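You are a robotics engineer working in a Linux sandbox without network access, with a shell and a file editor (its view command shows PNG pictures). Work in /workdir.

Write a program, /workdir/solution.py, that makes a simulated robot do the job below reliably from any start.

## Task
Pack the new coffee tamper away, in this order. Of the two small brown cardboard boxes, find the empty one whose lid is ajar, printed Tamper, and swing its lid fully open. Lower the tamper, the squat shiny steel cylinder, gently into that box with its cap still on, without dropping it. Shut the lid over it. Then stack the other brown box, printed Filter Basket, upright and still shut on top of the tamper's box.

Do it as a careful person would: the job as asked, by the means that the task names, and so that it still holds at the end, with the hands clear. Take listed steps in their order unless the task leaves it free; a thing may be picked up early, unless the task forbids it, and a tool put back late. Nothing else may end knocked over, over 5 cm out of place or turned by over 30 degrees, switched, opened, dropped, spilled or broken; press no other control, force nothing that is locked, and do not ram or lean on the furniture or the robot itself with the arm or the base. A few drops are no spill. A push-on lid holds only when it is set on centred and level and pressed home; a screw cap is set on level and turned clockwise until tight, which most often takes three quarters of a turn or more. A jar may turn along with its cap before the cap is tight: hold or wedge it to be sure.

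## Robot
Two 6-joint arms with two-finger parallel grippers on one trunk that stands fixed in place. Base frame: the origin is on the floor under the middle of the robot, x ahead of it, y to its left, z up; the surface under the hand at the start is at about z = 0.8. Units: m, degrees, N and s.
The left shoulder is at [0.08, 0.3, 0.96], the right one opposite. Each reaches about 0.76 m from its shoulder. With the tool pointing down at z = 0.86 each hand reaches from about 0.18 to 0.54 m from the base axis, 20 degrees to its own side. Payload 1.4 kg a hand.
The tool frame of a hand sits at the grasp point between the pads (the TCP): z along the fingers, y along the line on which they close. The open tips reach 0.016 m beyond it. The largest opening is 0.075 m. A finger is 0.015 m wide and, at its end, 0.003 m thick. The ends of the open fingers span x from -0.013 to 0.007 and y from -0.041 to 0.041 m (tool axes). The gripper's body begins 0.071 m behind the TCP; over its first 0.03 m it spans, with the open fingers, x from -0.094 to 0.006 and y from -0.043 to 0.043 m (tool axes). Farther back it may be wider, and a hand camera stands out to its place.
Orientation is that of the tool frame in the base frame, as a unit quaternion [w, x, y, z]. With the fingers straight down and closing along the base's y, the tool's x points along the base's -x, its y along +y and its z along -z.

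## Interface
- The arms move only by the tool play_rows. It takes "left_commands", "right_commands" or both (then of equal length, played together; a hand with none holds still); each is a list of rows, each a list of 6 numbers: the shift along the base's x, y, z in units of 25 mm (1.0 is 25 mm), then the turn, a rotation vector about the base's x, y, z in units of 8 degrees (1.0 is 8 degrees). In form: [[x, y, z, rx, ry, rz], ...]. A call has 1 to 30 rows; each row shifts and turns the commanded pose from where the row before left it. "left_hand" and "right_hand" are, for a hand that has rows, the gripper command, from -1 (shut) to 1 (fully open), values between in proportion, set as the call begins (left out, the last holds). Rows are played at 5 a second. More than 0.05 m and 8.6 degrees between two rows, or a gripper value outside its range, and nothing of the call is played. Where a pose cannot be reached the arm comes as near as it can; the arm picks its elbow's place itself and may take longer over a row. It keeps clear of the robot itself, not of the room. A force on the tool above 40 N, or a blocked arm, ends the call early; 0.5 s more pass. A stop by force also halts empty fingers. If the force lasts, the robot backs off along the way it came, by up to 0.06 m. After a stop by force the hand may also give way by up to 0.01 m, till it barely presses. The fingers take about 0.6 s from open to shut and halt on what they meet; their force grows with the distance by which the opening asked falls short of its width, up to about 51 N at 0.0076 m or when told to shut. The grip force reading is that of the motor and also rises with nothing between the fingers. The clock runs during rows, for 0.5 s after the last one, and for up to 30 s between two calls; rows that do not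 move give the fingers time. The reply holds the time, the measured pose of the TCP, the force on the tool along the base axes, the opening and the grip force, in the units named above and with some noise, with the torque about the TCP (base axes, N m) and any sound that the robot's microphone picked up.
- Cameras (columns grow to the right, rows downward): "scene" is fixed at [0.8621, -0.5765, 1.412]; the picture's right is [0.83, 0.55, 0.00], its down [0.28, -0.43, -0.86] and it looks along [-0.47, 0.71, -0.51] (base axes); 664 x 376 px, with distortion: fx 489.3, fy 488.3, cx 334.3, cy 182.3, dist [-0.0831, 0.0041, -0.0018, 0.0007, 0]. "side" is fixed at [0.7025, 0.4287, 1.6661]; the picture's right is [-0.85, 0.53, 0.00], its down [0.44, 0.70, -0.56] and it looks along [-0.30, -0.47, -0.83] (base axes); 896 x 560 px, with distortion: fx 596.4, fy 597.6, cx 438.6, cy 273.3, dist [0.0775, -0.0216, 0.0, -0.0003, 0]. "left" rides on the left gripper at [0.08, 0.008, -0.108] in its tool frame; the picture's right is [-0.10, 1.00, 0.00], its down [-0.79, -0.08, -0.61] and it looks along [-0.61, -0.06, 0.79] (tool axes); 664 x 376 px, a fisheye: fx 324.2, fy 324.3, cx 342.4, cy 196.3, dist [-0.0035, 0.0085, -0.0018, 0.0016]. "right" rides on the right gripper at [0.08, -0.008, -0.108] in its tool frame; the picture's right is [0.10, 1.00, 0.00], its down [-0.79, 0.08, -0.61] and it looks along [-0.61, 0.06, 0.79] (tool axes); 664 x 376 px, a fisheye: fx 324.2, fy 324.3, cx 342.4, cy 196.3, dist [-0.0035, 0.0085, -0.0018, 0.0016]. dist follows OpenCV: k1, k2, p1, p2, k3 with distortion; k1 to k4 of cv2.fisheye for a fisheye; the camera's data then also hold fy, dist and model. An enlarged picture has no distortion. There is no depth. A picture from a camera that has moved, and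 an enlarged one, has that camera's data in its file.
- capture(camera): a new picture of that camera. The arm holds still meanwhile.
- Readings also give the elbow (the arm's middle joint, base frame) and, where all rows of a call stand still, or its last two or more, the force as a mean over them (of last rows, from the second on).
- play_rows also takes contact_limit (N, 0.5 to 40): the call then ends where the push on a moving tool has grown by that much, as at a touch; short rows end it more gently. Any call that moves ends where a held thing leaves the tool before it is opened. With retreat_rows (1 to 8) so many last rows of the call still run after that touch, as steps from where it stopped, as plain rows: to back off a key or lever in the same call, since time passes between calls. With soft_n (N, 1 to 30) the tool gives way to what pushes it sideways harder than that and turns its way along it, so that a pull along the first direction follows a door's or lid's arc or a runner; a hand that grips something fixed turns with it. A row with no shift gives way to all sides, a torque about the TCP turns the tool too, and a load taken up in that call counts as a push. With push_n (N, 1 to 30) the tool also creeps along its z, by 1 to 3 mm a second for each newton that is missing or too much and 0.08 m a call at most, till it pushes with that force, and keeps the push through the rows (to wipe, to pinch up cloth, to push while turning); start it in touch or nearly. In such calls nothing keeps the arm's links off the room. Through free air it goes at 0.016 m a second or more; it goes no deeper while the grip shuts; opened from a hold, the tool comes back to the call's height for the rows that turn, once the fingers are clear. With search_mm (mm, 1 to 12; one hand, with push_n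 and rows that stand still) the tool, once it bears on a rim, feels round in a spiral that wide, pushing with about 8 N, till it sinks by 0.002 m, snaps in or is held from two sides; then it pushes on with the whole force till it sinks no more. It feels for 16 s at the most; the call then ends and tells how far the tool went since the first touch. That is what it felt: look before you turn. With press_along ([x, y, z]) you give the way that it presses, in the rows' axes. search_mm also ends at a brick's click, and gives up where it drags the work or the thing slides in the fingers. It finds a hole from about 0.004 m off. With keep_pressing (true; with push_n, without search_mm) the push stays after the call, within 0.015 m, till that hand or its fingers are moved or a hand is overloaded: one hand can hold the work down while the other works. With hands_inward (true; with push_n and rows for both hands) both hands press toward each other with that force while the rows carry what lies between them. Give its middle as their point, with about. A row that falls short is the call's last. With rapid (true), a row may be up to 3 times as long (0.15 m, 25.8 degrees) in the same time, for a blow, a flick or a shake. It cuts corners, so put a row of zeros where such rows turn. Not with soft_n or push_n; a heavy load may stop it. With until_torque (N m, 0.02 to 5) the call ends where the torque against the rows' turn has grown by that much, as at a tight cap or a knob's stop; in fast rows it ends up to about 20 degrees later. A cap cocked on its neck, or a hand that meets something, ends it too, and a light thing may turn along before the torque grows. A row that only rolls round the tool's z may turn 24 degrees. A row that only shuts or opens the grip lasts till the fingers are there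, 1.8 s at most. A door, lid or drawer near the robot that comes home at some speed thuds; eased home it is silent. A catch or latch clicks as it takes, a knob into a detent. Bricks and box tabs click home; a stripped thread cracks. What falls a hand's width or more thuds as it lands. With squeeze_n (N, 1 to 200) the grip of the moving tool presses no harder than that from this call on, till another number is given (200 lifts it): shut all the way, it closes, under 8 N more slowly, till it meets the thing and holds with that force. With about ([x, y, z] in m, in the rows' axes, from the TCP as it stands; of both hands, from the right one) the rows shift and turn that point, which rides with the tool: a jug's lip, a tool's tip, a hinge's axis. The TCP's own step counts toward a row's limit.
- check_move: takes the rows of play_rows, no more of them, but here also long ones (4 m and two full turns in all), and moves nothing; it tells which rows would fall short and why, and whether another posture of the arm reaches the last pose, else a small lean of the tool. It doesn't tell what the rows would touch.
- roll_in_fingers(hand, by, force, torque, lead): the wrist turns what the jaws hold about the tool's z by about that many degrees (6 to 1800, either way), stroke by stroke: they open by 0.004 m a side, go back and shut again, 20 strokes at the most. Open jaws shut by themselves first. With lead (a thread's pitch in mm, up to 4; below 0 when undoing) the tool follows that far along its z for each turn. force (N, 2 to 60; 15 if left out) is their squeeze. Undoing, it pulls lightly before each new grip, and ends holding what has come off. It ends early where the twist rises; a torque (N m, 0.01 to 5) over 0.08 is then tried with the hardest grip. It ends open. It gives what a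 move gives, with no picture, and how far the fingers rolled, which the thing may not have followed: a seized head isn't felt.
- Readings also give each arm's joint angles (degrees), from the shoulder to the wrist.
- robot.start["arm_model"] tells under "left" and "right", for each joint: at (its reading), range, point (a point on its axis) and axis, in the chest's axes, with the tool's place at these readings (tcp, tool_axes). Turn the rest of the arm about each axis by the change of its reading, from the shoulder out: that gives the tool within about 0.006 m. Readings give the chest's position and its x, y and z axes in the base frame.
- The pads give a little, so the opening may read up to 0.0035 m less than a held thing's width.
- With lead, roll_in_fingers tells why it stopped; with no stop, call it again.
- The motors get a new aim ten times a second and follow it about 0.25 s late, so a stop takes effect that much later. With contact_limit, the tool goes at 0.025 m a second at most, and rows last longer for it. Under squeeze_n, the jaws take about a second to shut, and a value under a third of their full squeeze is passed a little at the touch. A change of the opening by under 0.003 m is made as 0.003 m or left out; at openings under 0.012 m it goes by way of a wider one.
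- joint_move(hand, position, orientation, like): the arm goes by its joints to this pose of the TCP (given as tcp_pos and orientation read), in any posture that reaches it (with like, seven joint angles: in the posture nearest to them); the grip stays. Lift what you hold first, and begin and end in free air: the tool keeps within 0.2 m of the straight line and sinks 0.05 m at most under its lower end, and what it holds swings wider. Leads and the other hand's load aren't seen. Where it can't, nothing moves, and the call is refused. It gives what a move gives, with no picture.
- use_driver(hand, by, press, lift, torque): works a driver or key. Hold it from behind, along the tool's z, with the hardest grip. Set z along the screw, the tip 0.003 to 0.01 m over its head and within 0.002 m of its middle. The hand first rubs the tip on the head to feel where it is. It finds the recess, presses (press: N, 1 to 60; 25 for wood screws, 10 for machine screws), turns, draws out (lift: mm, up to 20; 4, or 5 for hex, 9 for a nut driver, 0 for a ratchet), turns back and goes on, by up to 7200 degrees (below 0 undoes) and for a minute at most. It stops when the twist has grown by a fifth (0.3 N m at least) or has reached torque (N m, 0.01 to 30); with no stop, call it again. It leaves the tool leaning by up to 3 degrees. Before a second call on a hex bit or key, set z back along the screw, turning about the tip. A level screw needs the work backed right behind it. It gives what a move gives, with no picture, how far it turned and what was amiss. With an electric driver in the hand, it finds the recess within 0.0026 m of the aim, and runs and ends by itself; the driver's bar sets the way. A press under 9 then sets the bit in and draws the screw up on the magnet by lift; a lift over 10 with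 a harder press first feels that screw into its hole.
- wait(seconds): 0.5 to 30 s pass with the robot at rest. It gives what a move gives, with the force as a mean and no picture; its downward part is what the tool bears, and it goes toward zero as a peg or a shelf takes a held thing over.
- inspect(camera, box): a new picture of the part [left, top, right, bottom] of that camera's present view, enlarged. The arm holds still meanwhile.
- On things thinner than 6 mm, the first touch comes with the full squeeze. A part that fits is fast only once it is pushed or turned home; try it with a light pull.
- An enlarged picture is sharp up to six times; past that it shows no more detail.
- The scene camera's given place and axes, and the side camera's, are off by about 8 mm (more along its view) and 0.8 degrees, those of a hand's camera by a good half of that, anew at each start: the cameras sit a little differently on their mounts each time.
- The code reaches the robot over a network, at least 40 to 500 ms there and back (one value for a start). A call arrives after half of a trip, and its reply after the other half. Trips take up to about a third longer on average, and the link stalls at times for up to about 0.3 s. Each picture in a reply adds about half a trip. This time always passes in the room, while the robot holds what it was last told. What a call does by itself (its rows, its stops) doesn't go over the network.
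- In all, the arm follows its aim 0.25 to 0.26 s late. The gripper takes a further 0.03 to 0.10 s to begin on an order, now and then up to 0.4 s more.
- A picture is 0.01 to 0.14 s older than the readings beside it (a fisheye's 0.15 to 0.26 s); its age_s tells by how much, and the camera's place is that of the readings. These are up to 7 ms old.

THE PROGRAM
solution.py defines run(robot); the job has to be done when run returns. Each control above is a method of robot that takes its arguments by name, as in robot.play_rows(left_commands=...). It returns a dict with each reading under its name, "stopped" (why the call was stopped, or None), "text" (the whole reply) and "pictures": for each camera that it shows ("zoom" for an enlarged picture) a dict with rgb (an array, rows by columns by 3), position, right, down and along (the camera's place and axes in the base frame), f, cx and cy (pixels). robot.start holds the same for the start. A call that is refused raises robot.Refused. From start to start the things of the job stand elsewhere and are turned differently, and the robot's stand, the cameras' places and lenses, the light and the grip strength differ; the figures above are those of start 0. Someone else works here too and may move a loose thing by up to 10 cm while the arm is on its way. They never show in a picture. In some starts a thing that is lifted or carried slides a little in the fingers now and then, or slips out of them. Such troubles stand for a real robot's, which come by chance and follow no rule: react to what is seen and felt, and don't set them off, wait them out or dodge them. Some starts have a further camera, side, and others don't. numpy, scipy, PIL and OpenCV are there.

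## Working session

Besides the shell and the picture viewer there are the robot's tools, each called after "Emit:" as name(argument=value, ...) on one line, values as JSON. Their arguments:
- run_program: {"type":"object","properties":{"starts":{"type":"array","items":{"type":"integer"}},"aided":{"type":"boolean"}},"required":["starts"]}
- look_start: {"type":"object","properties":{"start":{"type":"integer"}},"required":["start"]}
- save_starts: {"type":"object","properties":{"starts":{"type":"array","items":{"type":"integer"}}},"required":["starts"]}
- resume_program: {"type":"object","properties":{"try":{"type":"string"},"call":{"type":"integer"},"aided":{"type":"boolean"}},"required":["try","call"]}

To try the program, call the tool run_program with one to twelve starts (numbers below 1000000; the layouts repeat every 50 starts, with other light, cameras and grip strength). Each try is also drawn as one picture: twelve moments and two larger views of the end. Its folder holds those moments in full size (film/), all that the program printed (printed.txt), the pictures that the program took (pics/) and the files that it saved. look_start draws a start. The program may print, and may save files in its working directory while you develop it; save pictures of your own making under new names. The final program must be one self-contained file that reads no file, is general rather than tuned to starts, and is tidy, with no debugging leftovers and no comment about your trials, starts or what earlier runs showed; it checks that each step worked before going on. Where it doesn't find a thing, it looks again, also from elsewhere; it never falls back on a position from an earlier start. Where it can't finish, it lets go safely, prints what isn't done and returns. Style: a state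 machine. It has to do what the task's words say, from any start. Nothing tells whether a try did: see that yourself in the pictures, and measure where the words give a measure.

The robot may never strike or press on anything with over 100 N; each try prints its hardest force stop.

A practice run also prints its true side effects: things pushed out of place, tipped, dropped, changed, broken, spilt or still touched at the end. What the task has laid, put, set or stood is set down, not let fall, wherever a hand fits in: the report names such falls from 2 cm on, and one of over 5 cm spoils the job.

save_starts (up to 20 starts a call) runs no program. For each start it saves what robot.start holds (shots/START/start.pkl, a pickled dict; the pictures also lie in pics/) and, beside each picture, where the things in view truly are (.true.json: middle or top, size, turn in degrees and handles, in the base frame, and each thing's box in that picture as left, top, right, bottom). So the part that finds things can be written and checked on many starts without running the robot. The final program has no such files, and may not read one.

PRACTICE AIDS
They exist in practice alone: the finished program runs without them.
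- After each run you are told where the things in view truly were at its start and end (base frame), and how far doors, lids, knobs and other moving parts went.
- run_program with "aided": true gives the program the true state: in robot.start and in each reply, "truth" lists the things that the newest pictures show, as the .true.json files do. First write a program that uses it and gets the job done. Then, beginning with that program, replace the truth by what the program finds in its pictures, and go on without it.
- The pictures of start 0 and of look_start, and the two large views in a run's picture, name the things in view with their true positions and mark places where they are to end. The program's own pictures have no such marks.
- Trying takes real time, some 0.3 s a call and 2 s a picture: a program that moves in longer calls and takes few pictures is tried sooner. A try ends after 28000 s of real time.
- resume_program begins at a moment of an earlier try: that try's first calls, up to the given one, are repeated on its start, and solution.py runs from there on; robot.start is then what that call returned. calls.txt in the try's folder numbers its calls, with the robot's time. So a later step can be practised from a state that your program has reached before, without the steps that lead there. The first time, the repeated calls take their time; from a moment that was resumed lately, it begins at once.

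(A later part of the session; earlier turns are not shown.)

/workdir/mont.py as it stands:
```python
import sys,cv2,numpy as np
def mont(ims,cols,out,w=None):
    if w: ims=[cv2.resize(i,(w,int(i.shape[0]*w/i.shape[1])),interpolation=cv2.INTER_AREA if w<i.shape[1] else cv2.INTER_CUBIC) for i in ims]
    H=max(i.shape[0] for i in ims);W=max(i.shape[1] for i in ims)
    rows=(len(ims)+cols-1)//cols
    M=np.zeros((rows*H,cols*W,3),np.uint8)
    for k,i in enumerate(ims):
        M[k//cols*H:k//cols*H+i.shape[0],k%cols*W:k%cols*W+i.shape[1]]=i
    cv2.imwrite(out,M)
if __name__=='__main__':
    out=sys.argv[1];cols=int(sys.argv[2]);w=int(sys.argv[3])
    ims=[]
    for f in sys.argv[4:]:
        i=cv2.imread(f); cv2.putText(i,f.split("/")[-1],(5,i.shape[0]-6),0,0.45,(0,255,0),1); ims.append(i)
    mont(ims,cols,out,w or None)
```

```bash
cd /workdir; cat src/vision.py
```

```text
# ---------------------------------------------------------------- pictures

BINS = 12
STEP, DARKER, RIDGE = range(3)      # kinds of edge: any step, one to darker along the normal, a light line
LID_SHUT, LID_RAISED, LID_AJAR, LID_OPEN = np.radians([5, 30, 45, 144])


class View:
    """A picture with its camera model and a mask of what the robot hides in it."""

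    def __init__(self, pic, mount=None, hand=None):
        self.rgb, self.hand = pic["rgb"], hand
        self.h, self.w = self.rgb.shape[:2]
        self.R = Rot.from_matrix(np.array([pic["right"], pic["down"], pic["along"]]).T).as_matrix()
        self.p = np.array(pic["position"], float)
        if mount is not None:
            self.p = self.p + self.R @ mount[:3]
            self.R = self.R @ rotvec(mount[3:])
        self.f = np.array([pic["f"], pic.get("fy", pic["f"])])
        self.c = np.array([pic["cx"], pic["cy"]])
        self.fisheye = pic.get("model") == "fisheye"
        self.k = np.r_[pic.get("dist", []), np.zeros(5)][:5]
        self.blocked = np.zeros((self.h, self.w), np.uint8)

    def pixels(self, P):
        C = (P - self.p) @ self.R
        k = self.k
        if self.fisheye:
            r = np.hypot(C[..., 0], C[..., 1]) + 1e-12
            t = np.arctan2(r, C[..., 2])
            t2 = t * t
            s = t * (1 + t2 * (k[0] + t2 * (k[1] + t2 * (k[2] + t2 * k[3])))) / r
            xy = C[..., :2] * s[..., None]
        else:
            z = np.maximum(C[..., 2], 1e-3)
            x, y = C[..., 0] / z, C[..., 1] / z
            r2 = np.minimum(x * x + y * y, 1.5)
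            s = 1 + r2 * (k[0] + r2 * (k[1] + r2 * k[4]))
            xy = np.stack([x * s + 2 * k[2] * x * y + k[3] * (r2 + 2 * x * x),
                           y * s + k[2] * (r2 + 2 * y * y) + 2 * k[3] * x * y], -1)
        return xy * self.f + self.c

    def scale(self, point):
        """Pixels per metre at this point."""
        d = point - self.p
        return self.f[0] / (np.linalg.norm(d) if self.fisheye else max(d @ self.R[:, 2], 0.02))

    def normals(self, P, T):
        uv = self.pixels(P)
        t = self.pixels(P + 1e-4 * T) - uv
        t /= np.linalg.norm(t, axis=-1, keepdims=True) + 1e-12
        return uv, np.stack([-t[..., 1], t[..., 0]], -1)

    def block(self, points, margin=3):
        """Marks the hull of these points as hidden."""
        if ((points - self.p) @ self.R[:, 2]).min() > 0.01:
            hull = cv2.convexHull(np.clip(self.pixels(points), -4000, 4000).round().astype(np.int32))
            cv2.fillConvexPoly(self.blocked, hull, 1)
            cv2.polylines(self.blocked, [hull], True, 1, 2 * margin + 1)

    def without(self, screens, margin=3):
        """A copy in which the hull of each set of points is hidden too."""
        view = copy.copy(self)
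        view.blocked = self.blocked.copy()
        for points in screens:
            view.block(points, margin)
        return view

    def shows(self, uv):
        u, v = uv[..., 0], uv[..., 1]
        inside = (u > 3) & (u < self.w - 4) & (v > 3) & (v < self.h - 4)
        free = self.blocked[np.clip(v, 0, self.h - 1).astype(int), np.clip(u, 0, self.w - 1).astype(int)] == 0
        return inside & free

    def sample(self, image, P):
        """The image's values at these points, and which of the points are in sight."""
        uv = self.pixels(P)
        u, v = (np.clip(uv[..., i], 0, size - 1).round().astype(int) for i, size in enumerate((self.w, self.h)))
        return image[v, u], self.shows(uv)

    @cached_property
    def features(self):
        return features(self.rgb, 0.9)

    @cached_property
    def hues(self):
        """Green and blue against red, measured from the table top's own hue."""
        im = cv2.GaussianBlur(self.rgb.astype(np.float32), (0, 0), 1.3) + 3
        hue = im[..., 1:] / im[..., :1]
        found, shown = self.sample(hue, GRID[WORK_AREA])
        found = found[shown] if shown.sum() > 50 else hue.reshape(-1, 2)
        wood = np.median(found[found[:, 0] <= np.median(found[:, 0])], 0)
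        return ((hue / wood - 1) * (0.5, 0.22)).transpose(2, 0, 1)

    @cached_property
    def bare(self):
        green, blue = self.hues
        return (abs(green - 0.43 * blue) < 0.05) & (blue < 0.19)

    @cached_property
    def cardboard(self):
        green, blue = self.hues
        return (green - 0.43 * blue > 0.045) & (green - 0.7 * blue > 0.03) & (blue < 0.38)


def features(rgb, blur):
    """Lightness and two hues, as logarithms so that shade hardly changes their steps."""
    im = cv2.GaussianBlur(rgb.astype(np.float32), (0, 0), blur)
    r, g, b = im[..., 0], im[..., 1], im[..., 2]
    return np.dstack([np.log(0.4 * r + 0.5 * g + 0.1 * b + 14),
                      2.2 * np.log((g + 10) / (r + 18)),
                      0.8 * np.log((b + 25) / (g + 25))])


def lookup(image, uv):
    uv = uv.astype(np.float32)
    flat = uv.reshape(-1, uv.shape[-2], 2)
    out = cv2.remap(image, flat[..., 0], flat[..., 1], cv2.INTER_LINEAR, borderMode=cv2.BORDER_REPLICATE)
    return out.reshape(uv.shape[:-1] + image.shape[2:])


def find_edges(feat, uv, n, reach, kind):
    """Offset along each normal to the likeliest edge of its kind, and that edge's strength."""
    s = np.arange(-reach - 2.5, reach + 2.51, 0.5)
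    t = np.stack([-n[:, 1], n[:, 0]], 1)
    line = uv[:, None] + s[None, :, None] * n[:, None]
    profile = sum(lookup(feat, line + k * t[:, None]) for k in (-3, -1.5, 0, 1.5, 3)) / 5
    step = (profile[:, 6:-2] - profile[:, 2:-6]) / 2
    light = profile[..., 0]
    ridge = np.maximum(light[:, 4:-4] - (light[:, :-8] + light[:, 8:]) / 2, 0) * 0.7
    g = np.linalg.norm(step, axis=2)
    g = np.where((kind == RIDGE)[:, None], ridge, g)
    g = np.where((kind == DARKER)[:, None] & (step[..., 0] > 0), 0, g)
    s = s[5:-5]
    a, b, c = g[:, :-2], g[:, 1:-1], g[:, 2:]
    merit = np.where((b >= a) & (b > c), np.sqrt(b) * np.exp(-0.7 * (s / reach) ** 2), 0)
    i, j = np.arange(len(uv)), merit.argmax(1)
    a, b, c, found = a[i, j], b[i, j], c[i, j], merit[i, j] > 0
    offset = s[j] + 0.25 * (a - c) / np.minimum(a - 2 * b + c, -1e-9)
    return np.where(found, offset, 0), np.where(found, b, 0)


class EdgeMaps:
    """How near an edge of each direction is, around a point of a view and at several widths."""

    def __init__(self, view, point, radius, pixel=0.001):
        scale = view.scale(point)
        self.zoom = min(1.0, 1 / (pixel * scale))
        self.per_metre = scale * self.zoom
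        centre = view.pixels(point)
        size = np.array([view.w, view.h])
        self.corner = np.clip(centre - radius * scale, 0, size - 16).astype(int)
        end = np.clip(centre + radius * scale, self.corner + 16, size).astype(int)
        crop = np.s_[self.corner[1]:end[1], self.corner[0]:end[0]]
        rgb = cv2.resize(view.rgb[crop], None, fx=self.zoom, fy=self.zoom, interpolation=cv2.INTER_AREA)
        free = cv2.resize(1 - view.blocked[crop], rgb.shape[1::-1], interpolation=cv2.INTER_NEAREST)
        feat = features(rgb, 0.7)
        gx, gy = cv2.Sobel(feat, -1, 1, 0) / 8, cv2.Sobel(feat, -1, 0, 1) / 8
        x, y = np.meshgrid(np.arange(-5, 6), np.arange(-5, 6))
        self.sharp = []
        for angle in np.arange(BINS) * np.pi / BINS:
            c, s = np.cos(angle), np.sin(angle)
            along = np.exp(-(x * c + y * s) ** 2 / 0.7 - (y * c - x * s) ** 2 / 14).astype(np.float32)
            across = np.linalg.norm(cv2.filter2D(gx * np.float32(c) + gy * np.float32(s), -1, along / along.sum()), axis=2)
            other = np.linalg.norm(gy * np.float32(c) - gx * np.float32(s), axis=2)
            e = np.maximum(across - 0.6 * cv2.GaussianBlur(other, (0, 0), 1.5) - 0.004, 0)
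            self.sharp.append(e / (e + 0.03) * free)
        self.free, self.levels = free, {}

    def level(self, width):
        if width not in self.levels:
            maps = [cv2.GaussianBlur(cv2.dilate(m, disc(width)), (0, 0), 0.5 + 0.6 * width) for m in self.sharp]
            maps = [m - 0.6 * cv2.blur(m, (8 * width + 13,) * 2) for m in maps]
            neutral = 0.12
            self.levels[width] = np.pad(np.where(self.free > 0, maps, neutral), ((0, 0), (1, 1), (1, 1)),
                                        constant_values=neutral).astype(np.float32)
        return self.levels[width]

    def score(self, uv, n, width):
        maps = self.level(width)
        bins = np.round(np.arctan2(n[..., 1], n[..., 0]) / np.pi * BINS).astype(int) % BINS
        at = (uv - self.corner + 0.5) * self.zoom + 1
        u = np.clip(at[..., 0], 0, maps.shape[2] - 1).astype(int)
        v = np.clip(at[..., 1], 0, maps.shape[1] - 1).astype(int)
        return maps[bins, v, u].mean(-1)


# ---------------------------------------------------------------- models of the things

def segment(a, b, step=0.004, trim=0.003):
    length = np.linalg.norm(b - a)
    trim = min(trim, length / 4)
    s = np.linspace(trim, length - trim, max(2, round(length / step)))
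    return a + s[:, None] * (b - a) / length, np.tile((b - a) / length, (len(s), 1))


def behind_panels(P, eye, panels):
    """Which of the points a rectangle (corner, side, side) hides from the eye."""
    hidden = np.zeros(len(P), bool)
    ray = unit(eye - P)
    for o, u, v, n in panels:
        gap, slope = (o - P) @ n, ray @ n
        along = gap / np.where(abs(slope) < 1e-6, 1e-6, slope)
        Q = P + along[:, None] * ray - o
        a, b = Q @ u / (u @ u), Q @ v / (v @ v)
        hidden |= (along > 0) & (abs(gap) > 0.0016) & (abs(a - 0.5) < 0.51) & (abs(b - 0.5) < 0.51)
    return hidden


def from_block(*beyond):
    """Signed distance from a block, given how far the points lie beyond its faces along each axis."""
    beyond = np.array(beyond)
    return np.linalg.norm(np.maximum(beyond, 0), axis=0) + np.minimum(beyond.max(0), 0)


def peaks(score, least, count):
    """Places on the table where a score over GRID is highest, best first."""
    score = np.where(WORK_AREA, score, -1).astype(np.float32)
    top = (score >= cv2.dilate(score, disc(9))) & (score > least)
    places = []
    for place in GRID[top][np.argsort(-score[top])]:
        if all(np.linalg.norm(place - other) > 0.045 for other in places):
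            places.append(place)
    return places[:count]


class Box:
    """A carton with a hinged lid. Origin under its middle; x away from the hinge, y along it."""

    WALL, FLAP = 0.001, 0.014
    RIM = ((0.0, 0.001), (0.0, 0.0))      # how far in the rim shows on a (plain, hinge) wall that faces (away, the eye)
    trust = 0.55        # the least merit of a fit that is believed where the thing was expected

    def __init__(self, depth, width, height, shut=False):
        self.a, self.b, self.height, self.shut = depth / 2, width / 2, height, shut
        self.hinge = np.array([-self.a + 0.0005, 0, height + 0.001])
        self.lid_length = depth - 0.002
        self.yaws = np.radians(np.arange(0, 90 if shut else 360, 22.5))

    def seat(self, inside):
        """Where a thing stands in this box or on it."""
        return (0.002 if inside else self.height + 0.002) * UP

    def lid_edges(self, lid):
        """The middles of the lid's fold and of its flap's free edge."""
        fold = self.hinge + self.lid_length * np.array([np.cos(lid), 0, np.sin(lid)])
        return fold, fold + self.FLAP * np.array([np.sin(lid), 0, -np.cos(lid)])

    def panels(self, lid):
        """The four walls, the lid and its flap, each as corner, side, side and outward normal."""
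        a, b = self.a, self.b
        foot = np.array([[a, -b, 0], [a, b, 0], [-a, b, 0], [-a, -b, 0]])
        normals = np.array([[1.0, 0, 0], [0, 1, 0], [-1, 0, 0], [0, -1, 0]])
        top = (self.height + self.WALL * self.shut) * UP
        fold, edge = self.lid_edges(lid)
        side, slim = np.array([0, b, 0]), np.array([0, b - 0.002, 0])
        return [(foot[i], foot[(i + 1) % 4] - foot[i], top, normals[i]) for i in range(4)] + [
            (self.hinge - side, 2 * side, fold - self.hinge, unit(fold - edge)),
            (fold - slim, 2 * slim, edge - fold, unit(fold - self.hinge))]

    def outline(self, eye, lid):
        """Points on the edges, their directions and kinds, and which of them the eye sees."""
        panels, lines = self.panels(lid), []
        facing = [unit(eye - corner) @ normal > 0.03 for corner, _, _, normal in panels[:4]]
        for i, (p, along, top, normal) in enumerate(panels[:4]):
            inset = -self.RIM[i == 2][int(facing[i])] * normal * (not self.shut)
            lines.append((p + top + inset, p + along + top + inset))
            if facing[i]:
                lines.append((p, p + along))
            if facing[i] or facing[i - 1]:
                lines.append((p, p + top))
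        if not self.shut:
            (p, across, out, _), (q, slim, flap, _) = panels[4:]
            lines += [(p, p + out), (p + across, p + across + out), (p + out, p + across + out),
                      (q + flap + 0.05 * slim, q + flap + 0.95 * slim),
                      (q, q + 0.8 * flap), (q + slim, q + slim + 0.8 * flap)]
        P, T = map(np.vstack, zip(*[segment(p, q) for p, q in lines]))
        return P, T, np.full(len(P), STEP), ~behind_panels(P, eye, panels[:4] if self.shut else panels)

    def likeness(self, view, pose):
        """The share of its outside that has the colour of cardboard, less that of its surroundings."""
        eye, panels = pose.local(view.p), self.panels(pose.lid)
        steps = block_points([0.1, 0.1, 0], [0.9, 0.9, 0], 5)[::5]
        P = np.vstack([corner + steps @ np.array([u, v, normal]) for i, (corner, u, v, normal) in enumerate(panels[:5])
                       if unit(eye - corner) @ normal > 0.1 or i == 4])
        inside, shown = view.sample(view.cardboard, pose.at(P[~behind_panels(P, eye, panels)]))
        angles = np.linspace(0, 2 * np.pi, 32, endpoint=False)
        ring = np.stack([np.cos(angles), np.sin(angles), 0 * angles], 1) * 0.06 + 0.035 * UP
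        around, free = view.sample(view.cardboard, pose.at(ring[~behind_panels(ring, eye, panels)]))
        return inside[shown].sum() / max(shown.sum(), 8) - 0.3 * around[free].sum() / max(free.sum(), 4)

    def distance(self, P, lid):
        x, y, z = P.T
        body = from_block(abs(x) - self.a, abs(y) - self.b, z - self.height - self.WALL)
        if self.shut:
            return body
        walls = np.maximum(body, -from_block(abs(x) - self.a + self.WALL, abs(y) - self.b + self.WALL, self.WALL - z))
        out = (P - self.hinge) @ [np.cos(lid), 0, np.sin(lid)]
        under = (P - self.hinge) @ [np.sin(lid), 0, -np.cos(lid)]
        return np.minimum.reduce([
            walls, from_block(abs(out - self.lid_length / 2) - self.lid_length / 2, abs(y) - self.b, abs(under)),
            from_block(abs(out - self.lid_length), abs(y) - self.b, abs(under - self.FLAP / 2) - self.FLAP / 2)])

    def hull(self, lid=0.0):
        edges = [edge + [0, y, 0] for edge in self.lid_edges(lid) for y in (-self.b, self.b)]
        return np.vstack([block_points([-self.a, -self.b, 0], [self.a, self.b, self.height])] + edges)

    def screens(self, lid):
        """Convex parts that hide what lies behind them."""
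        if self.shut:
            return [self.hull()]
        return [np.array([corner, corner + u, corner + u + v, corner + v]) for corner, u, v, _ in self.panels(lid)]

    @staticmethod
    def candidates(view):
        """Places where a box-sized patch of cardboard shows."""
        card, shown = (m.astype(np.float32) for m in view.sample(view.cardboard, GRID + 0.05 * UP))
        inner = disc(6).astype(np.float32)
        ring = (disc(17) - np.pad(disc(13), 4)).astype(np.float32)
        share = [cv2.filter2D(card * shown, -1, k) / np.maximum(cv2.filter2D(shown, -1, k), 0.6 * k.sum())
                 for k in (inner, ring)]
        return peaks(cv2.GaussianBlur(share[0] - share[1], (0, 0), 2), 0.3, 5)


class Tamper:
    """The tamper standing on its cap, narrow end up. Origin under its middle."""

    height, radius, neck, shoulder = 0.065, 0.029, 0.0245, 0.050
    yaws = [0.0]
    trust = 0.48
    RINGS = ((0.0245, 0.065, STEP), (0.0248, 0.051, DARKER), (0.0288, 0.024, RIDGE), (0.0283, 0.0005, STEP))

    def outline(self, eye, lid):
        heading, distance = np.arctan2(eye[1], eye[0]), max(np.hypot(eye[0], eye[1]), 0.03)
        parts = []
        for radius, z, kind in self.RINGS:
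            whole = z == self.height and eye[2] > z + 0.01
            span = np.pi * 47 / 48 if whole else 0.92 * np.arccos(radius / distance)
            t = heading + np.linspace(-span, span, 48 if whole else 20)
            P = np.stack([radius * np.cos(t), radius * np.sin(t), np.full(len(t), z)], 1)
            kind = STEP if kind == DARKER and eye[2] < z + 0.25 * distance else kind
            parts.append((P, np.stack([np.sin(t), -np.cos(t), 0 * t], 1), np.full(len(t), kind)))
        for radius, low, high in ((self.radius, 0.002, 0.045), (self.neck, 0.054, self.height)):
            for side in (-1, 1):
                t = heading + side * np.arccos(radius / distance)
                at = radius * np.array([np.cos(t), np.sin(t), 0])
                P, T = segment(at + low * UP, at + high * UP, trim=0.001)
                parts.append((P, T, np.full(len(P), STEP)))
        P, T, kind = (np.concatenate(x) for x in zip(*parts))
        return P, T, kind, np.ones(len(P), bool)

    def likeness(self, view, pose):
        """Its sides mirror the table; its top and shoulder do not."""
        eye = pose.local(view.p)
        t = np.arctan2(eye[1], eye[0]) + np.linspace(-0.9, 0.9, 25)
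        P = np.stack([0.0268 * np.cos(t), 0.0268 * np.sin(t), np.full(len(t), 0.0485)], 1)
        if unit(eye - self.height * UP)[2] > 0.25:
            P = np.vstack([P, block_points([-0.014, -0.014, self.height], [0.014, 0.014, self.height], 5)[::5]])
        bare, shown = view.sample(view.bare, pose.at(P))
        return (shown & ~bare).sum() / max(shown.sum(), 8)

    def distance(self, P, lid):
        r, z = np.hypot(P[:, 0], P[:, 1]), P[:, 2]
        return np.minimum(from_block(r - self.radius, z - self.shoulder), from_block(r - self.neck, z - self.height))

    def hull(self, lid=0.0):
        t = np.linspace(0, 2 * np.pi, 16, endpoint=False)
        rings = ((self.radius, 0), (self.radius, self.shoulder), (self.neck, self.height))
        return np.vstack([np.stack([r * np.cos(t), r * np.sin(t), np.full(16, z)], 1) for r, z in rings])

    def screens(self, lid):
        return [self.hull()]

    def candidates(self, view):
        """Places where its outline lies on edges and its top differs from the table."""
        maps = EdgeMaps(view, GRID[80, 120], 2.0, 0.0015)
        bare, shown = view.sample(view.bare, GRID + self.height * UP)
        top = cv2.filter2D((shown & ~bare).astype(np.float32), -1, disc(4) / disc(4).sum())
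        likely, score = (top > 0.6) & WORK_AREA, np.zeros(top.shape)
        for i in range(0, len(GRID), 10):
            for j in range(0, GRID.shape[1], 10):
                tile = np.s_[i:i + 10, j:j + 10]
                if likely[tile].any():
                    places = GRID[tile][likely[tile]]
                    uv, n, _, J = linearise(view, self, Pose(places.mean(0)))
                    moved = uv + np.tensordot(places - places.mean(0), J[:3], 1)
                    score[tile][likely[tile]] = maps.score(moved, n, 1)
        return peaks(score, 0.1, 6)


# ---------------------------------------------------------------- fitting models to pictures

class Pose:
    """Where a thing stands, how far its lid is open, and how well a picture bears that out."""

    def __init__(self, p, R=np.eye(3), lid=0.0):
        self.p, self.R, self.lid = np.array(p, float), R, lid
        self.support = self.lid_support = self.seen = self.merit = self.surprise = 0.0
        self.hand = None        # where the tool was, if a hand's camera saw it

    @property
    def yaw(self):
        return np.arctan2(self.R[1, 0], self.R[0, 0])

    @property
    def rank(self):
        """An open box has all the edges of a shut one and more, so a raised lid counts by how well it shows."""
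        return self.merit + 0.5 * (self.lid_support - 0.5) * (self.lid > LID_RAISED)

    def at(self, local):
        return self.p + np.asarray(local) @ self.R.T

    def local(self, point):
        return (point - self.p) @ self.R

    def tool(self, local):
        """A tool pose given in this thing's frame, in the base frame.
        A lean that stems from the hand's being askew turns the tool, but not its way there."""
        return (self if self.hand is None else self.upright()).at(local[0]), self.R @ local[1]

    def upright(self):
        """Without the lean that an error in the camera's direction lends it."""
        turn = rotvec(np.cross(self.R[:, 2], UP) / np.sinc(math.acos(min(self.R[2, 2], 1.0)) / np.pi))
        pivot = self.at([0, 0, 0.06]) if self.hand is None else self.hand
        return Pose(pivot + turn @ (self.p - pivot), turn @ self.R, self.lid)

    def standing(self):
        """Upright and at the table's height, however high the camera has placed it."""
        pose = self.upright()
        pose.p[2] = np.clip(pose.p[2], TABLE_Z, TABLE_Z + 0.004)
        return pose

    def moved(self, x):
        """Shifted by x[:3], turned about its top by x[3:6], the lid by x[6]."""
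        pivot, turn = self.at([0, 0, 0.06]), rotvec(x[3:6])
        return Pose(pivot + turn @ (self.p - pivot) + x[:3], turn @ self.R, self.lid + x[6])


def linearise(view, model, pose):
    """The model's visible edge points in the picture, and how they move with the pose."""
    eye = pose.local(view.p)
    P, T, kind, visible = model.outline(eye, pose.lid)
    swung = model.outline(eye, pose.lid + 1e-4)[0]
    P, T, kind, swung = P[visible], T[visible], kind[visible], swung[visible]
    world = pose.at(P)
    uv, n = view.normals(world, T @ pose.R.T)
    arm = world - pose.at([0, 0, 0.06])
    shifted = [world + 1e-4 * e for e in np.eye(3)] + [world + 1e-4 * np.cross(e, arm) for e in np.eye(3)]
    J = (view.pixels(np.array(shifted + [pose.at(swung)])) - uv) / 1e-4
    return uv, n, kind, J


def search(view, model, prior, sigma, maps):
    """The pose near the prior whose outline lies best on the picture's edges, by narrowing samples."""
    rng = np.random.default_rng(0)
    mean, cov = np.zeros(7), np.diag(sigma ** 2)
    first = int(np.clip(0.35 * sigma[:3].max() * maps.per_metre, 1, 5))
    for width in np.linspace(first, 0.6, 8).round().astype(int):
        uv, n, _, J = linearise(view, model, prior.moved(mean))
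        x = rng.multivariate_normal(mean, cov, 2500 if width == first else 900)
        moved = uv + ((x - mean) @ J.reshape(7, -1)).reshape(len(x), -1, 2)
        merit = maps.score(moved, n, width) - 0.003 * ((x / sigma) ** 2).sum(1)
        best = x[np.argsort(-merit)[:25]]
        mean = best[:8].mean(0)
        cov = 0.7 * (best - mean).T @ (best - mean) / len(best) + 0.15 * cov + np.diag((0.03 * sigma) ** 2)
    return mean


def refine(view, model, prior, sigma, x):
    """Least squares on the nearest edges, beginning at the prior moved by x."""
    per_mm = view.scale(prior.at([0, 0, 0.05])) / 1000
    for reach_mm in (2.5, 1.8, 1.2, 1.2):
        reach = max(reach_mm * per_mm, 1.0 + reach_mm / 2)
        uv, n, kind, J = linearise(view, model, prior.moved(x))
        shown = view.shows(uv)
        if shown.sum() < 12:
            return prior.moved(x)
        offset, strength = find_edges(view.features, uv[shown], n[shown], reach, kind[shown])
        A = (J[:, shown] * n[shown]).sum(2).T
        noise = max(0.5 * per_mm, 0.8)
        trust = strength ** 2 / (strength ** 2 + 0.03 ** 2) / noise ** 2
        dx = np.zeros(7)
        for _ in range(5):
            w = trust / (1 + ((offset - A @ dx) / (0.35 * reach)) ** 2)
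            H = A.T @ (w[:, None] * A) + np.diag(sigma ** -2.0)
            dx = np.linalg.solve(H, A.T @ (w * offset) - x / sigma ** 2)
        x = x + dx
    pose = prior.moved(x)
    match = np.exp(-0.5 * ((offset - A @ dx) / (1.1 * noise)) ** 2) * trust * noise ** 2
    on_lid = abs(J[6, shown]).sum(1) > 0.01
    pose.support = float(match.mean())
    pose.lid_support = float((match[on_lid].sum() + 2) / (on_lid.sum() + 4))
    pose.seen = float(shown.mean())
    pose.merit = pose.support * min(1.0, pose.seen / 0.3) * min(1.0, pose.lid_support / 0.42)
    pose.hand = view.hand
    pose.surprise = float(((x / sigma) ** 2).sum())
    return pose


def fit(view, model, prior, sigma, maps=None, tries=12):
    """The best fit near the prior; while that is doubtful, narrower searches begin at poses round it."""
    maps = maps or EdgeMaps(view, prior.at([0, 0, 0.05]), 0.1 + 3 * sigma[:3].max())
    fits = [refine(view, model, prior, sigma, x) for x in (search(view, model, prior, sigma, maps), np.zeros(7))]
    for x in np.random.default_rng(0).normal(size=(tries, 7)) * 0.8 * sigma:
        if max(pose.support for pose in fits) > model.trust + 0.14:
            break
        fits.append(refine(view, model, prior, sigma, x + search(view, model, prior.moved(x), sigma / 2, maps)))
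    return max(fits, key=lambda pose: pose.merit - 0.01 * pose.surprise)


def recognise(view, model, place, yaws, lids):
    """The best fit near a place, at any of the yaws; further lids are tried only while it is doubtful."""
    sigma = slack(0.012, 0.008, 3 if view.fisheye else 1, 8, 6)
    maps, fits = EdgeMaps(view, place + 0.05 * UP, 0.14), []
    for lid in lids:
        for yaw in yaws:
            fits.append(fit(view, model, Pose(place, about_z(yaw), lid), sigma, maps, 3 // len(yaws)))
            fits[-1].merit *= model.likeness(view, fits[-1]) * min(fits[-1].seen / 0.6, 1)
        best = max(fits, key=lambda pose: pose.rank)
        if best.rank > 0.72 or max(pose.support for pose in fits) < 0.45:
            break
    return best


def slack(shift, height, tilt, yaw, lid):
    """How far a pose may be off: metres, metres, degrees, degrees, degrees."""
    return np.r_[shift, shift, height, np.radians([tilt, tilt, yaw, lid])] + 1e-5
```

```bash
cd /workdir; cat src/dev.py; cat show.py; cat st.py; cat ed.py
```

```text
# ===== DEV
import pickle, io, contextlib, traceback, time
TN = {'tamper': 'coffee tamper'}
class Rec:
    def __init__(s, robot):
        s.r = robot; s.start = robot.start; s.Refused = robot.Refused; s.log = []; s.truth = {}; s.n = 0; s.npic = 0
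        s.see(robot.start); s.state = {k: v for k, v in robot.start.items() if k != 'pictures'}
    def see(s, r):
        s.fresh = {t['name'] for t in r.get('truth', [])}
        for t in r.get('truth', []): s.truth[t['name']] = t
    def __getattr__(s, name):
        def f(**k):
            r = getattr(s.r, name)(**k); s.see(r); s.n += 1
            s.state.update({a: b for a, b in r.items() if a != 'pictures'})
            s.log.append((name, k, {a: b for a, b in s.state.items() if a != 'arm_model'}, {c: {a: b for a, b in p.items() if a != 'rgb'} for c, p in r['pictures'].items()}))
            if name == 'play_rows':
                h = 'left' if 'left_commands' in k else 'right'
                extra = [l[:170] for l in r['text'].split('\n') if not l.startswith(('left_', 'right_', 'chest', 't:', 'truth', 'stops so')) and 'joints allow' not in l and l.strip()]
                a = JOB.arms[h == 'right']; lag = (a.target[0] - np.array(r[h + '_tcp_pos'])) * 1000
                print('    #%d t%.0f %s n%d' % (s.n, r['t'], h[0], len(k[h + '_commands'])), r[h + '_tcp_pos'], 'lag', lag.round(1), 'F', r[h + '_ft_force'], 'op', r[h + '_opening'], r[h + '_finger_force'], s.brief(), *(['!!', extra] if extra else []))
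            return r
        return f
    def brief(s):
        T = s.truth
        if not T: return ''
        f = lambda n: '%s/%s' % ([round(x * 1000) for x in T[n]['centre']], T[n]['tilt']) if n in s.fresh else '-'
        return '| B%s L%s %s' % (f('tamper box'), T.get('tamper box lid', {}).get('now'), f('basket box' if JOB.packed else 'coffee tamper'))
    def pose(s, name):
        t = s.truth.get(TN.get(name, name))
        if not t or t['name'] not in s.fresh: return None
        if name == 'tamper': return Pose(np.array(t['centre']) - [0, 0, .040])
        return Pose(np.array(t['centre']) - [0, 0, t['size'][2] / 2], about_z(np.radians(t['yaw'] + 90)), np.radians(s.truth.get(name + ' lid', {}).get('now', 0)))
def overlay(v, m, p, size=300, rad=0.085, text=''):
    c = v.pixels(p.at([0, 0, 0.055])); r = rad * v.scale(p.at([0, 0, 0.055])); S = size / 2 / r
    M = np.array([[S, 0, size / 2 - S * c[0]], [0, S, size / 2 - S * c[1]]])
    im = (255 * (v.rgb[:, :, ::-1] / 255.) ** 0.75).astype(np.uint8); im[v.blocked > 0] = im[v.blocked > 0] * 0.75 + np.array([50, 0, 0])
    im = cv2.warpAffine(im, M, (size, size), flags=cv2.INTER_LINEAR)
    P, T, k, vis = m.outline(p.local(v.p), p.lid)
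    for u in v.pixels(p.at(P[vis])): cv2.circle(im, tuple((np.clip(u @ M[:, :2].T + M[:, 2], -999, 999) * 4).round().astype(int)), 4, (0, 255, 0), -1, cv2.LINE_AA, 2)
    cv2.putText(im, text + ' m%.2f s%.2f v%.2f' % (p.merit, p.support, p.seen), (3, 14), 0, 0.45, (255, 255, 255), 1)
    return im
SHOTS = []; FITS = []; DEPTH = [0]
def desc(p):
    return '%s yaw %.1f tilt %s lid %.1f m%.2f s%.2f l%.2f v%.2f' % ((p.p * 1000).round(1), np.degrees(p.yaw), np.degrees(p.R[:2, 2]).round(1), np.degrees(p.lid), p.merit, p.support, p.lid_support, p.seen)
def traced(fn):
    def g(view, model, *a):
        DEPTH[0] += 1; pose = fn(view, model, *a); DEPTH[0] -= 1
        if not DEPTH[0]:
            name = next(t.name for t in JOB.table.things if t.model is model); tp = REC.pose(name)
            err = ' ERR %s y%.1f l%.1f' % (((pose.upright().p - tp.p) * 1000).round(1), np.degrees(wrap(pose.yaw - tp.yaw, np.pi / 2)) * (name != 'tamper'), np.degrees(pose.lid - tp.lid)) if tp else ''
            print('  f%d #%d %s %s' % (len(SHOTS), REC.n, fn.__name__[:3], name), desc(pose) + err)
            SHOTS.append(overlay(view, model, pose, text='f%d' % len(SHOTS)))
            FITS.append(dict(n=REC.n, name=name, fn=fn.__name__, p=pose.p, R=pose.R, lid=pose.lid, merit=pose.merit, cam=(view.p, view.R), blocked=np.packbits(view.blocked), shape=view.blocked.shape, truth=dict(REC.truth)))
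        return pose
    return g
fit = traced(fit); recognise = traced(recognise)
def stated(name):
    fn = getattr(Job, name)
    def g(self):
        print('==', name.upper(), '#%d' % REC.n); return fn(self)
    setattr(Job, name, g)
for _s in State:
    if _s is not State.DONE: stated(_s.name.lower())
_mp = MovePlanner.plan
def _plan(self, *a):
    m = _mp(self, *a)
    print('  plan', m and (m.arm.side, round(np.degrees(m.way[1])), m.way[2], round(np.degrees(m.heading)), 'cost %.1f' % m.cost, m.place and m.place.p.round(3).tolist(), 'turn', round(np.degrees(m.turn)))); return m
MovePlanner.plan = _plan
_ps = plan_stroke
def plan_stroke(*a):
    k = _ps(*a)
    print('  plan', k and (k.arm.side, 'tilt %.0f' % np.degrees(np.arccos(-k.R[2, 2])), 'over %.0f' % np.degrees(k.overhang), k.opening)); return k
_pn = plan_nudge
def plan_nudge(*a):
    k = _pn(*a)
    print('  plan nudge', k and (k.arm.side, 'tilt %.0f' % np.degrees(np.arccos(-k.start[1][2, 2])), 'turn %.0f' % np.degrees(k.turn))); return k
def run(robot):
    global REC, JOB
    REC = Rec(robot); t0 = time.process_time()
    with open('out.txt', 'w') as f, contextlib.redirect_stdout(f):
        try:
            JOB = Job(REC); JOB.run()
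        except Exception: traceback.print_exc(file=f)
        print('cpu %.0f' % (time.process_time() - t0), 'mounts', [(a.mount * 1000).round(1).tolist() for a in JOB.arms])
    pickle.dump((REC.log, {k: v for k, v in robot.start.items() if k != 'pictures'}), open('log.pkl', 'wb'))
    pickle.dump(FITS, open('fits.pkl', 'wb'))
    for i, im in enumerate(SHOTS): cv2.imwrite('fit_%03d.jpg' % i, im)
import sys,re,glob
# show.py run [from to] : short log;  -v gives the moves too
k=sys.argv[1].split('.');r=glob.glob('runs/%03d_*%s'%(int(k[0]),'start'+k[1] if k[1:] else ''))[0];a=[x for x in sys.argv[2:] if x[0]!='-'];v='-v' in sys.argv;q='-q' in sys.argv
lo,hi=(int(a[0]),int(a[1])) if a else (0,1e9);n=0
for l in open(r+'/out.txt'):
    m=re.search(r'#(\d+)',l)
    if m:n=int(m.group(1))
    if not lo<=n<=hi:continue
    if l.startswith('    #') and not v and '!!' not in l:continue
    if q and re.match(r'  f\d',l):continue
    l=re.sub(r'\s+',' ',l).replace(', ',' ').replace('[ ','[').replace(' ]',']').replace('tamper box','BOX').replace('basket box','BSK')
    l=re.sub(r'0\.(\d\d\d)\d\b',r'\1',l)
    print(l[:210])
import sys,re,glob
for r in sorted(glob.glob('runs/%03d_*'%int(sys.argv[1])),key=lambda r:int(r.split('start')[1])):
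    o=[]
    for l in open(r+'/out.txt'):
        l=l.strip()
        if l.startswith('=='):o.append(l[3:].replace(' #','')[:].replace('PREPARE0','').replace('_LID','').replace('SET_ASIDE','ASIDE').replace('LOWER_IN','IN').replace('RECOVER','REC').replace('SURVEY','SUR'))
        elif l.startswith('#'):
            if '!!' in l:o.append('{'+l.split()[0]+l.split('!!')[1][2:50]+'}')
        elif l.startswith('cpu'):o.append(l[:7])
        elif not re.match(r'f\d|plan',l):o.append('<'+(l.split(': ',1)[-1][:70] if not l.startswith('The tamper is') else 'OK')+'>')
    print(r[5:],' '.join(o))
def sub(f,a,b):
    f='src/'+f+'.py';s=open(f).read(); assert s.count(a)==1,(f,s.count(a),a); open(f,'w').write(s.replace(a,b))
def between(f,a,b,new):
    f='src/'+f+'.py';s=open(f).read(); assert s.count(a)==1,(f,s.count(a),a); i=s.index(a); j=s.index(b,i+1) if b else len(s); open(f,'w').write(s[:i]+new+s[j:])
```

```bash
cd /workdir; python3 st.py 20 | cut -c1-900; python3 show.py 20.8 168 185 -v | cut -c1-200
```

```text
020_start3  SUR6 OPEN12 PICK32 ASIDE51 PICK62 IN73 <the tamper has met the rim> REC91 SUR94 IN98 SHUT123 {#145'heard: thud']} PICK151 STACK164 CHECK182 <OK> cpu 22 
020_start5  SUR6 OPEN15 PICK31 ASIDE54 PICK69 IN83 SHUT112 PICK136 STACK148 CHECK165 <OK> cpu 24 
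020_start6  SUR6 OPEN12 PICK37 ASIDE55 PICK73 IN84 SHUT129 {#151'heard: thud']} PICK157 STACK173 CHECK190 <OK> cpu 23 
020_start8  SUR6 OPEN15 PICK34 ASIDE51 PICK61 IN78 <the tamper has met the rim> REC95 SUR98 IN102 SHUT128 {#156'heard: thud']} PICK161 STACK174 <the tamper box isn't where it was last seen> REC177 SUR181 STACK184 <the tamper box isn't where it was last seen> REC187 SUR191 STACK194 <the box has moved> REC197 SUR201 STACK204 <something is in the way of the left hand> GIVE_UP211 <stack the basket box on it.> ASIDE211 REC232 cpu 31 
020_start9  SUR6 OPEN12 PICK30 ASIDE44 PICK60 IN73 SHUT101 {#122'heard: thud']} PICK129 ASIDE141 PICK157 STACK170 CHECK187 <OK> cpu 26 
020_start10  SUR6 OPEN12 PICK31 ASIDE46 PICK55 IN67 SHUT104 {#122'heard: thud']} PICK128 <something is in the way of the left hand> REC141 SUR145 PICK149 STACK165 CHECK180 <OK> cpu 24 
020_start11  SUR6 OPEN12 PICK28 ASIDE46 PICK62 IN79 <the tamper has met the rim> REC98 SUR101 IN105 SHUT131 {#160'heard: thud']} PICK165 NUDGE168 PICK184 <something is in the way of the left hand> REC189 SUR193 PICK197 <something is in the way of the left hand> REC211 SUR215 PICK219 <the basket box isn't where it was last seen> REC228 SUR232 PICK236 STACK253 <the tamper box isn't where it was last seen> GIVE_UP256 <stack the basket box on it.> ASIDE256 REC274 cpu 29 
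020_start12  SUR6 OPEN12 <the tamper box isn't where it was last seen> REC19 SUR23 OPEN30 PICK49 ASIDE61 PICK76 IN91 SHUT116 {#136'heard: thud']} PICK141 STACK154 CHECK171 <OK> cpu 23 
020_start13  SUR6 OPEN12 <the tamper box isn't where it was last seen> REC30 SUR34 PICK51 ASIDE65 PICK83 IN96 <the tamper box isn't where it was last seen> REC99 SUR102 IN111 <the tamper has met the rim> REC122 SUR125 ASIDE138 OPEN152 <the tamper box isn't where it was last seen> REC176 SUR180 OPEN190 <the tamper box isn't where it was last seen> GIVE_UP210 <lower the tamper into it; shut its lid; stack the basket box on it.> REC210 cpu 72 
020_start45  SUR6 OPEN12 <the tamper box isn't where it was last seen> REC23 SUR27 OPEN34 PICK52 ASIDE66 PICK77 IN91 SHUT120 {#137'heard: thud']} PICK143 NUDGE146 PICK167 STACK183 CHECK201 <OK> cpu 26 
 #168 t285 l n3 [528 289 868] lag [-2. -0. -0.9] F [-2.8 0.0 -0.1] op 0.075 0.2 | B[524 -162 834]/0 L-0.0 [519 284 832]/0 
 f58 #169 fit BSK [526.2 286. 785.8] yaw 29.7 tilt [2.6 3.6] lid 0.0 m0.86 s0.86 l0.50 v0.73 ERR [11. 7.2 -14.3] y0.7 l0.0 
 #170 t288 l n7 [527 289 847] lag [-1.2 -0.3 -3.2] F [-0.2 0.5 2.3] op 0.075 0.0 | B[524 -162 834]/0 L-0.0 [519 284 832]/0 
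 #171 t289 l n3 [526 289 0.844] lag [-0. 0.2 0.9] F [-0.1 0.1 1.4] op 0.075 0.0 | B[524 -162 834]/0 L-0.0 [519 284 832]/0 
 f59 #172 fit BSK [526.8 286.2 786.1] yaw 29.7 tilt [2.2 3.7] lid 0.0 m0.89 s0.89 l0.50 v0.61 ERR [10. 6. -13.9] y0.7 l0.0 
 #173 t292 l n7 [0.526 289 842] lag [0. -0.5 1.5] F [-0.4 -1.0 1.5] op 067 14.0 | B[524 -162 834]/0 L-0.0 [518 285 832]/0 
 f60 #174 fit BSK [527. 287.5 786.] yaw 28.1 tilt [2.6 3.5] lid -0.0 m0.87 s0.87 l0.50 v0.65 ERR [11.6 6. -13.9] y-1.9 l-0.0 
== STACK #174 
 #175 t299 l n30 [536 -018 953] lag [-91.3 -152.9 10.6] F [-5.6 3.5 -1.8] op 067 14.0 | B[524 -162 834]/0 L-0.0 [531 -25 941]/4 
 #176 t302 l n12 [0.447 -171 968] lag [-1.5 -0.1 -5.] F [1.3 -0.1 1.1] op 067 14.5 | B[524 -162 834]/0 L-0.0 [444 -184 954]/7 
 f61 #177 fit BSK [446.3 -173.1 911.5] yaw -78.9 tilt [-0.4 -1.] lid 0.0 m0.83 s0.83 l0.50 v0.64 ERR [1.9 9.9 -10.4] y-4.9 l0.0 
 f62 #177 fit BOX [540.3 -162. 828.1] yaw 12.4 tilt [5. -3.6] lid -0.6 m0.54 s0.54 l0.53 v0.46 ERR [28.3 -8.7 36.5] y1.4 l-0.6 
STACK: the BOX isn't where it was last seen 
== RECOVER #177 
 #178 t305 l n6 [445 -170 0.971] lag [1.6 -0.8 6.3] F [-1.4 1.5 -3.4] op 067 14.2 | B[524 -162 834]/0 L-0.0 [442 -183 955]/6 
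 #179 t312 l n30 [542 384 1.0134] lag [-17.4 34.1 -42.4] F [-2.4 -0.8 -3.8] op 067 14.6 | B[524 -162 834]/0 L-0.0 [540 387 998]/6 
 #180 t314 l n10 [525 0.418 974] lag [-0.6 0.7 -3.9] F [0.5 -0.3 1.3] op 067 14.1 | B[524 -162 834]/0 L-0.0 [524 421 959]/6 
 f63 #181 fit BSK [527.5 416.3 917.6] yaw -15.8 tilt [1.3 -0.8] lid 0.0 m0.91 s0.91 l0.50 v0.62 ERR [4.8 -5.5 -9.3] y-5.8 l0.0 
== SURVEY #181 
 f64 #183 rec BOX [520.1 -157.1 802.5] yaw 11.3 tilt [0. -0.] lid -1.6 m0.68 s0.73 l0.66 v1.00 ERR [-3.9 4.8 2.5] y0.3 l-1.6 
 plan ('left' 61 (0.046 0.002 0.3) 0 'cost 0.4' None 'turn' 270) 
== STACK #184 
 #185 t324 l n30 [530 -047 964] lag [-86.1 -129.9 -7.7] F [-4.8 2.8 -0.4] op 067 14.4 | B[524 -162 834]/0 L-0.0 [529 -57 951]/6 
```

```bash
cd /workdir; python3 show.py 20.8 186 212 -v | cut -c1-170; d=$(ls -d runs/020_*start8); ls $d/pics | grep png | tr '\n' ' ' | cut -c1-1500; python3 mont.py v/m.png 4 300 $d/fit_062.jpg $d/fit_066.jpg $d/fit_070.jpg $d/fit_074.jpg
```

```text
 #186 t327 l n10 [444 -174 953] lag [-0.2 -2.2 2.9] F [-4.0 4.6 -0.8] op 067 14.3 | B[524 -162 834]/0 L-0.0 [441 -188 940]/6 
 f65 #187 fit BSK [442.6 -177.6 896.3] yaw -78.6 tilt [0.3 -0.3] lid 0.0 m0.85 s0.85 l0.50 v0.64 ERR [1.9 10. -11.7] y-6.6 l0.0 
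 f66 #187 fit BOX [529.7 -155. 807.7] yaw 5.6 tilt [-2.4 -1.1] lid -0.3 m0.50 s0.57 l0.56 v0.27 ERR [-0.6 4.2 3.8] y-5.4 l-0.3 
STACK: the BOX isn't where it was last seen 
== RECOVER #187 
 #188 t331 l n10 [444 -176 974] lag [0. 1.8 3.1] F [-0.2 0.7 -2.6] op 067 14.9 | B[524 -162 834]/0 L-0.0 [441 -190 960]/6 
 #189 t337 l n30 [550 369 992] lag [-25.2 49.6 -18.] F [4.0 0.6 -0.8] op 067 14.7 | B[524 -162 834]/0 L-0.0 [549 370 978]/6 
 #190 t340 l n10 [525 418 979] lag [-0.2 -0. -5.4] F [0.3 -0.4 0.9] op 067 14.2 | B[524 -162 834]/0 L-0.0 [523 421 965]/5 
 f67 #191 fit BSK [527.7 416. 922.5] yaw -13.9 tilt [0.4 -0.] lid 0.0 m0.89 s0.89 l0.50 v0.62 ERR [5.1 -5.1 -10.5] y-6.9 l0.0 
== SURVEY #191 
 f68 #193 rec BOX [520.2 -157.2 802.4] yaw 11.4 tilt [-0. -0.] lid -1.6 m0.68 s0.73 l0.65 v1.00 ERR [-3.9 4.8 2.4] y0.4 l-1.6 
 plan ('left' 61 (0.046 0.002 0.3) 0 'cost 0.4' None 'turn' 270) 
== STACK #194 
 #195 t350 l n30 [530 -047 967] lag [-85.4 -130.6 -10.7] F [-3.2 1.7 -1.1] op 067 14.0 | B[524 -162 834]/0 L-0.0 [529 -58 954]/6 
 #196 t352 l n10 [444 -177 955] lag [1.2 -0.4 1.7] F [-4.6 4.8 -1.0] op 067 14.5 | B[524 -162 834]/0 L-0.0 [440 -191 941]/6 
 f69 #197 fit BSK [442. -180.7 897.9] yaw -77.9 tilt [0.5 -0.2] lid 0.0 m0.84 s0.84 l0.50 v0.62 ERR [2.5 10.1 -11.1] y-5.9 l0.0 
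 f70 #197 fit BOX [540.4 -163.2 814.1] yaw 0.9 tilt [2.3 -3.4] lid -8.1 m0.56 s0.56 l0.73 v0.42 ERR [22.1 -9.4 17.5] y-10.1 l-8.1 
STACK: the box has moved 
== RECOVER #197 
 #198 t356 l n10 [444 -178 971] lag [0. 0.9 5.4] F [-1.1 0.3 -3.3] op 067 14.5 | B[524 -162 834]/0 L-0.0 [440 -192 957]/5 
 #199 t363 l n30 [549 367 996] lag [-24.3 50.9 -24.9] F [4.5 1.6 -2.1] op 067 14.2 | B[524 -162 834]/0 L-0.0 [547 370 981]/5 
 #200 t366 l n11 [526 418 978] lag [-1.3 -0.1 -6.7] F [0.5 0.3 1.1] op 067 14.1 | B[524 -162 834]/0 L-0.0 [524 421 963]/6 
 f71 #201 fit BSK [529.4 416.2 921.2] yaw -13.5 tilt [-0.1 -0.] lid 0.0 m0.86 s0.86 l0.50 v0.64 ERR [5.2 -4.8 -9.8] y-6.5 l0.0 
== SURVEY #201 
 f72 #203 rec BOX [520. -157.2 802.4] yaw 11.3 tilt [0. -0.] lid -1.6 m0.69 s0.73 l0.66 v1.00 ERR [-3.9 4.7 2.4] y0.3 l-1.6 
 plan ('left' 61 (0.046 0.002 0.3) 0 'cost 0.4' None 'turn' 270) 
== STACK #204 
 #205 t376 l n30 [533 -046 966] lag [-88.1 -132. -9.7] F [-8.1 4.6 -1.9] op 067 14.8 | B[524 -162 834]/0 L-0.0 [532 -56 953]/6 
 #206 t378 l n10 [443 -176 954] lag [2.2 -1.9 1.9] F [-4.5 4.7 -0.6] op 067 14.3 | B[524 -162 834]/0 L-0.0 [439 -190 941]/6 
 f73 #207 fit BSK [440.8 -179.6 897.5] yaw -78.0 tilt [0.6 -0.6] lid 0.0 m0.80 s0.80 l0.50 v0.64 ERR [2.3 9.8 -11.5] y-7.0 l0.0 
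 f74 #207 fit BOX [526. -156.7 816.6] yaw 4.1 tilt [4.8 -4.6] lid -5.4 m0.64 s0.64 l0.77 v0.42 ERR [13.3 -5.6 22.8] y-6.9 l-5.4 
 #208 t382 l n12 [520 -151 959] lag [18.6 -12.9 13.] F [5.1 -2.4 0.6] op 067 14.1 | B[524 -162 834]/0 L-0.0 [521 -172 970]/5 
 f75 #209 fit BSK [513.5 -149.9 901.8] yaw -86.0 tilt [5.5 -5.] lid 0.0 m0.80 s0.80 l0.50 v0.64 ERR [-1. 16.1 -30.6] y-6.0 l-0.1 
 #210 t385 l n7 [524 -154 959] lag [14.5 -10. 2.6] F [-1.1 0.5 -0.7] op 067 14.4 | B[524 -162 834]/0 L-0.0 [516 -168 940]/5 
 #211 t387 l n7 [521 -152 958] lag [3.5 -1.4 1.7] F [4.3 -3.9 -1.7] op 067 14.0 | B[524 -162 834]/0 L-0.0 [516 -168 939]/6 
STACK: something is in the way of the left hand 
== GIVE_UP #211 
Not done: stack the BSK on it. 
 plan ('left' 61 (0.046 0.002 0.3) 0 'cost 1.8' [0.39 -0.04 0.8] 'turn' 270) 
== SET_ASIDE #211 
 #212 t394 l n30 [398 -040 896] lag [-8.7 4.3 -9.] F [4.4 -2.2 -1.5] op 067 14.1 | B[524 -162 834]/0 L-0.0 [398 -49 885]/7 
000_left.png 000_right.png 000_scene.png 000_side.png 002_left.png 006_right.png 009_side.png 010_zoom.png 011_zoom.png 012_zoom.png 013_zoom.png 014_zoom.png 016_zoom.png 017_zoom.png 018_scene.png 021_left.png 023_left.png 027_left.png 029_left.png 031_left.png 042_left.png 046_right.png 052_right.png 055_right.png 058_right.png 061_right.png 064_right.png 068_right.png 077_right.png 080_right.png 082_right.png 086_right.png 092_right.png 095_right.png 098_right.png 101_right.png 107_right.png 111_right.png 116_right.png 122_right.png 123_side.png 124_zoom.png 125_zoom.png 126_scene.png 128_right.png 133_right.png 139_right.png 154_right.png 156_right.png 160_right.png 162_right.png 165_right.png 167_right.png 173_right.png 176_right.png 193_right.png 197_left.png 199_left.png 202_left.png 205_left.png 207_left.png 211_left.png 215_left.png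 216_side.png 217_zoom.png 219_scene.png 222_left.png 227_left.png 228_side.png 229_zoom.png 230_scene.png 233_left.png 238_left.png 239_side.png 240_zoom.png 241_scene.png 244_left.png 246_left.png 252_left.png 271_left.png 
```

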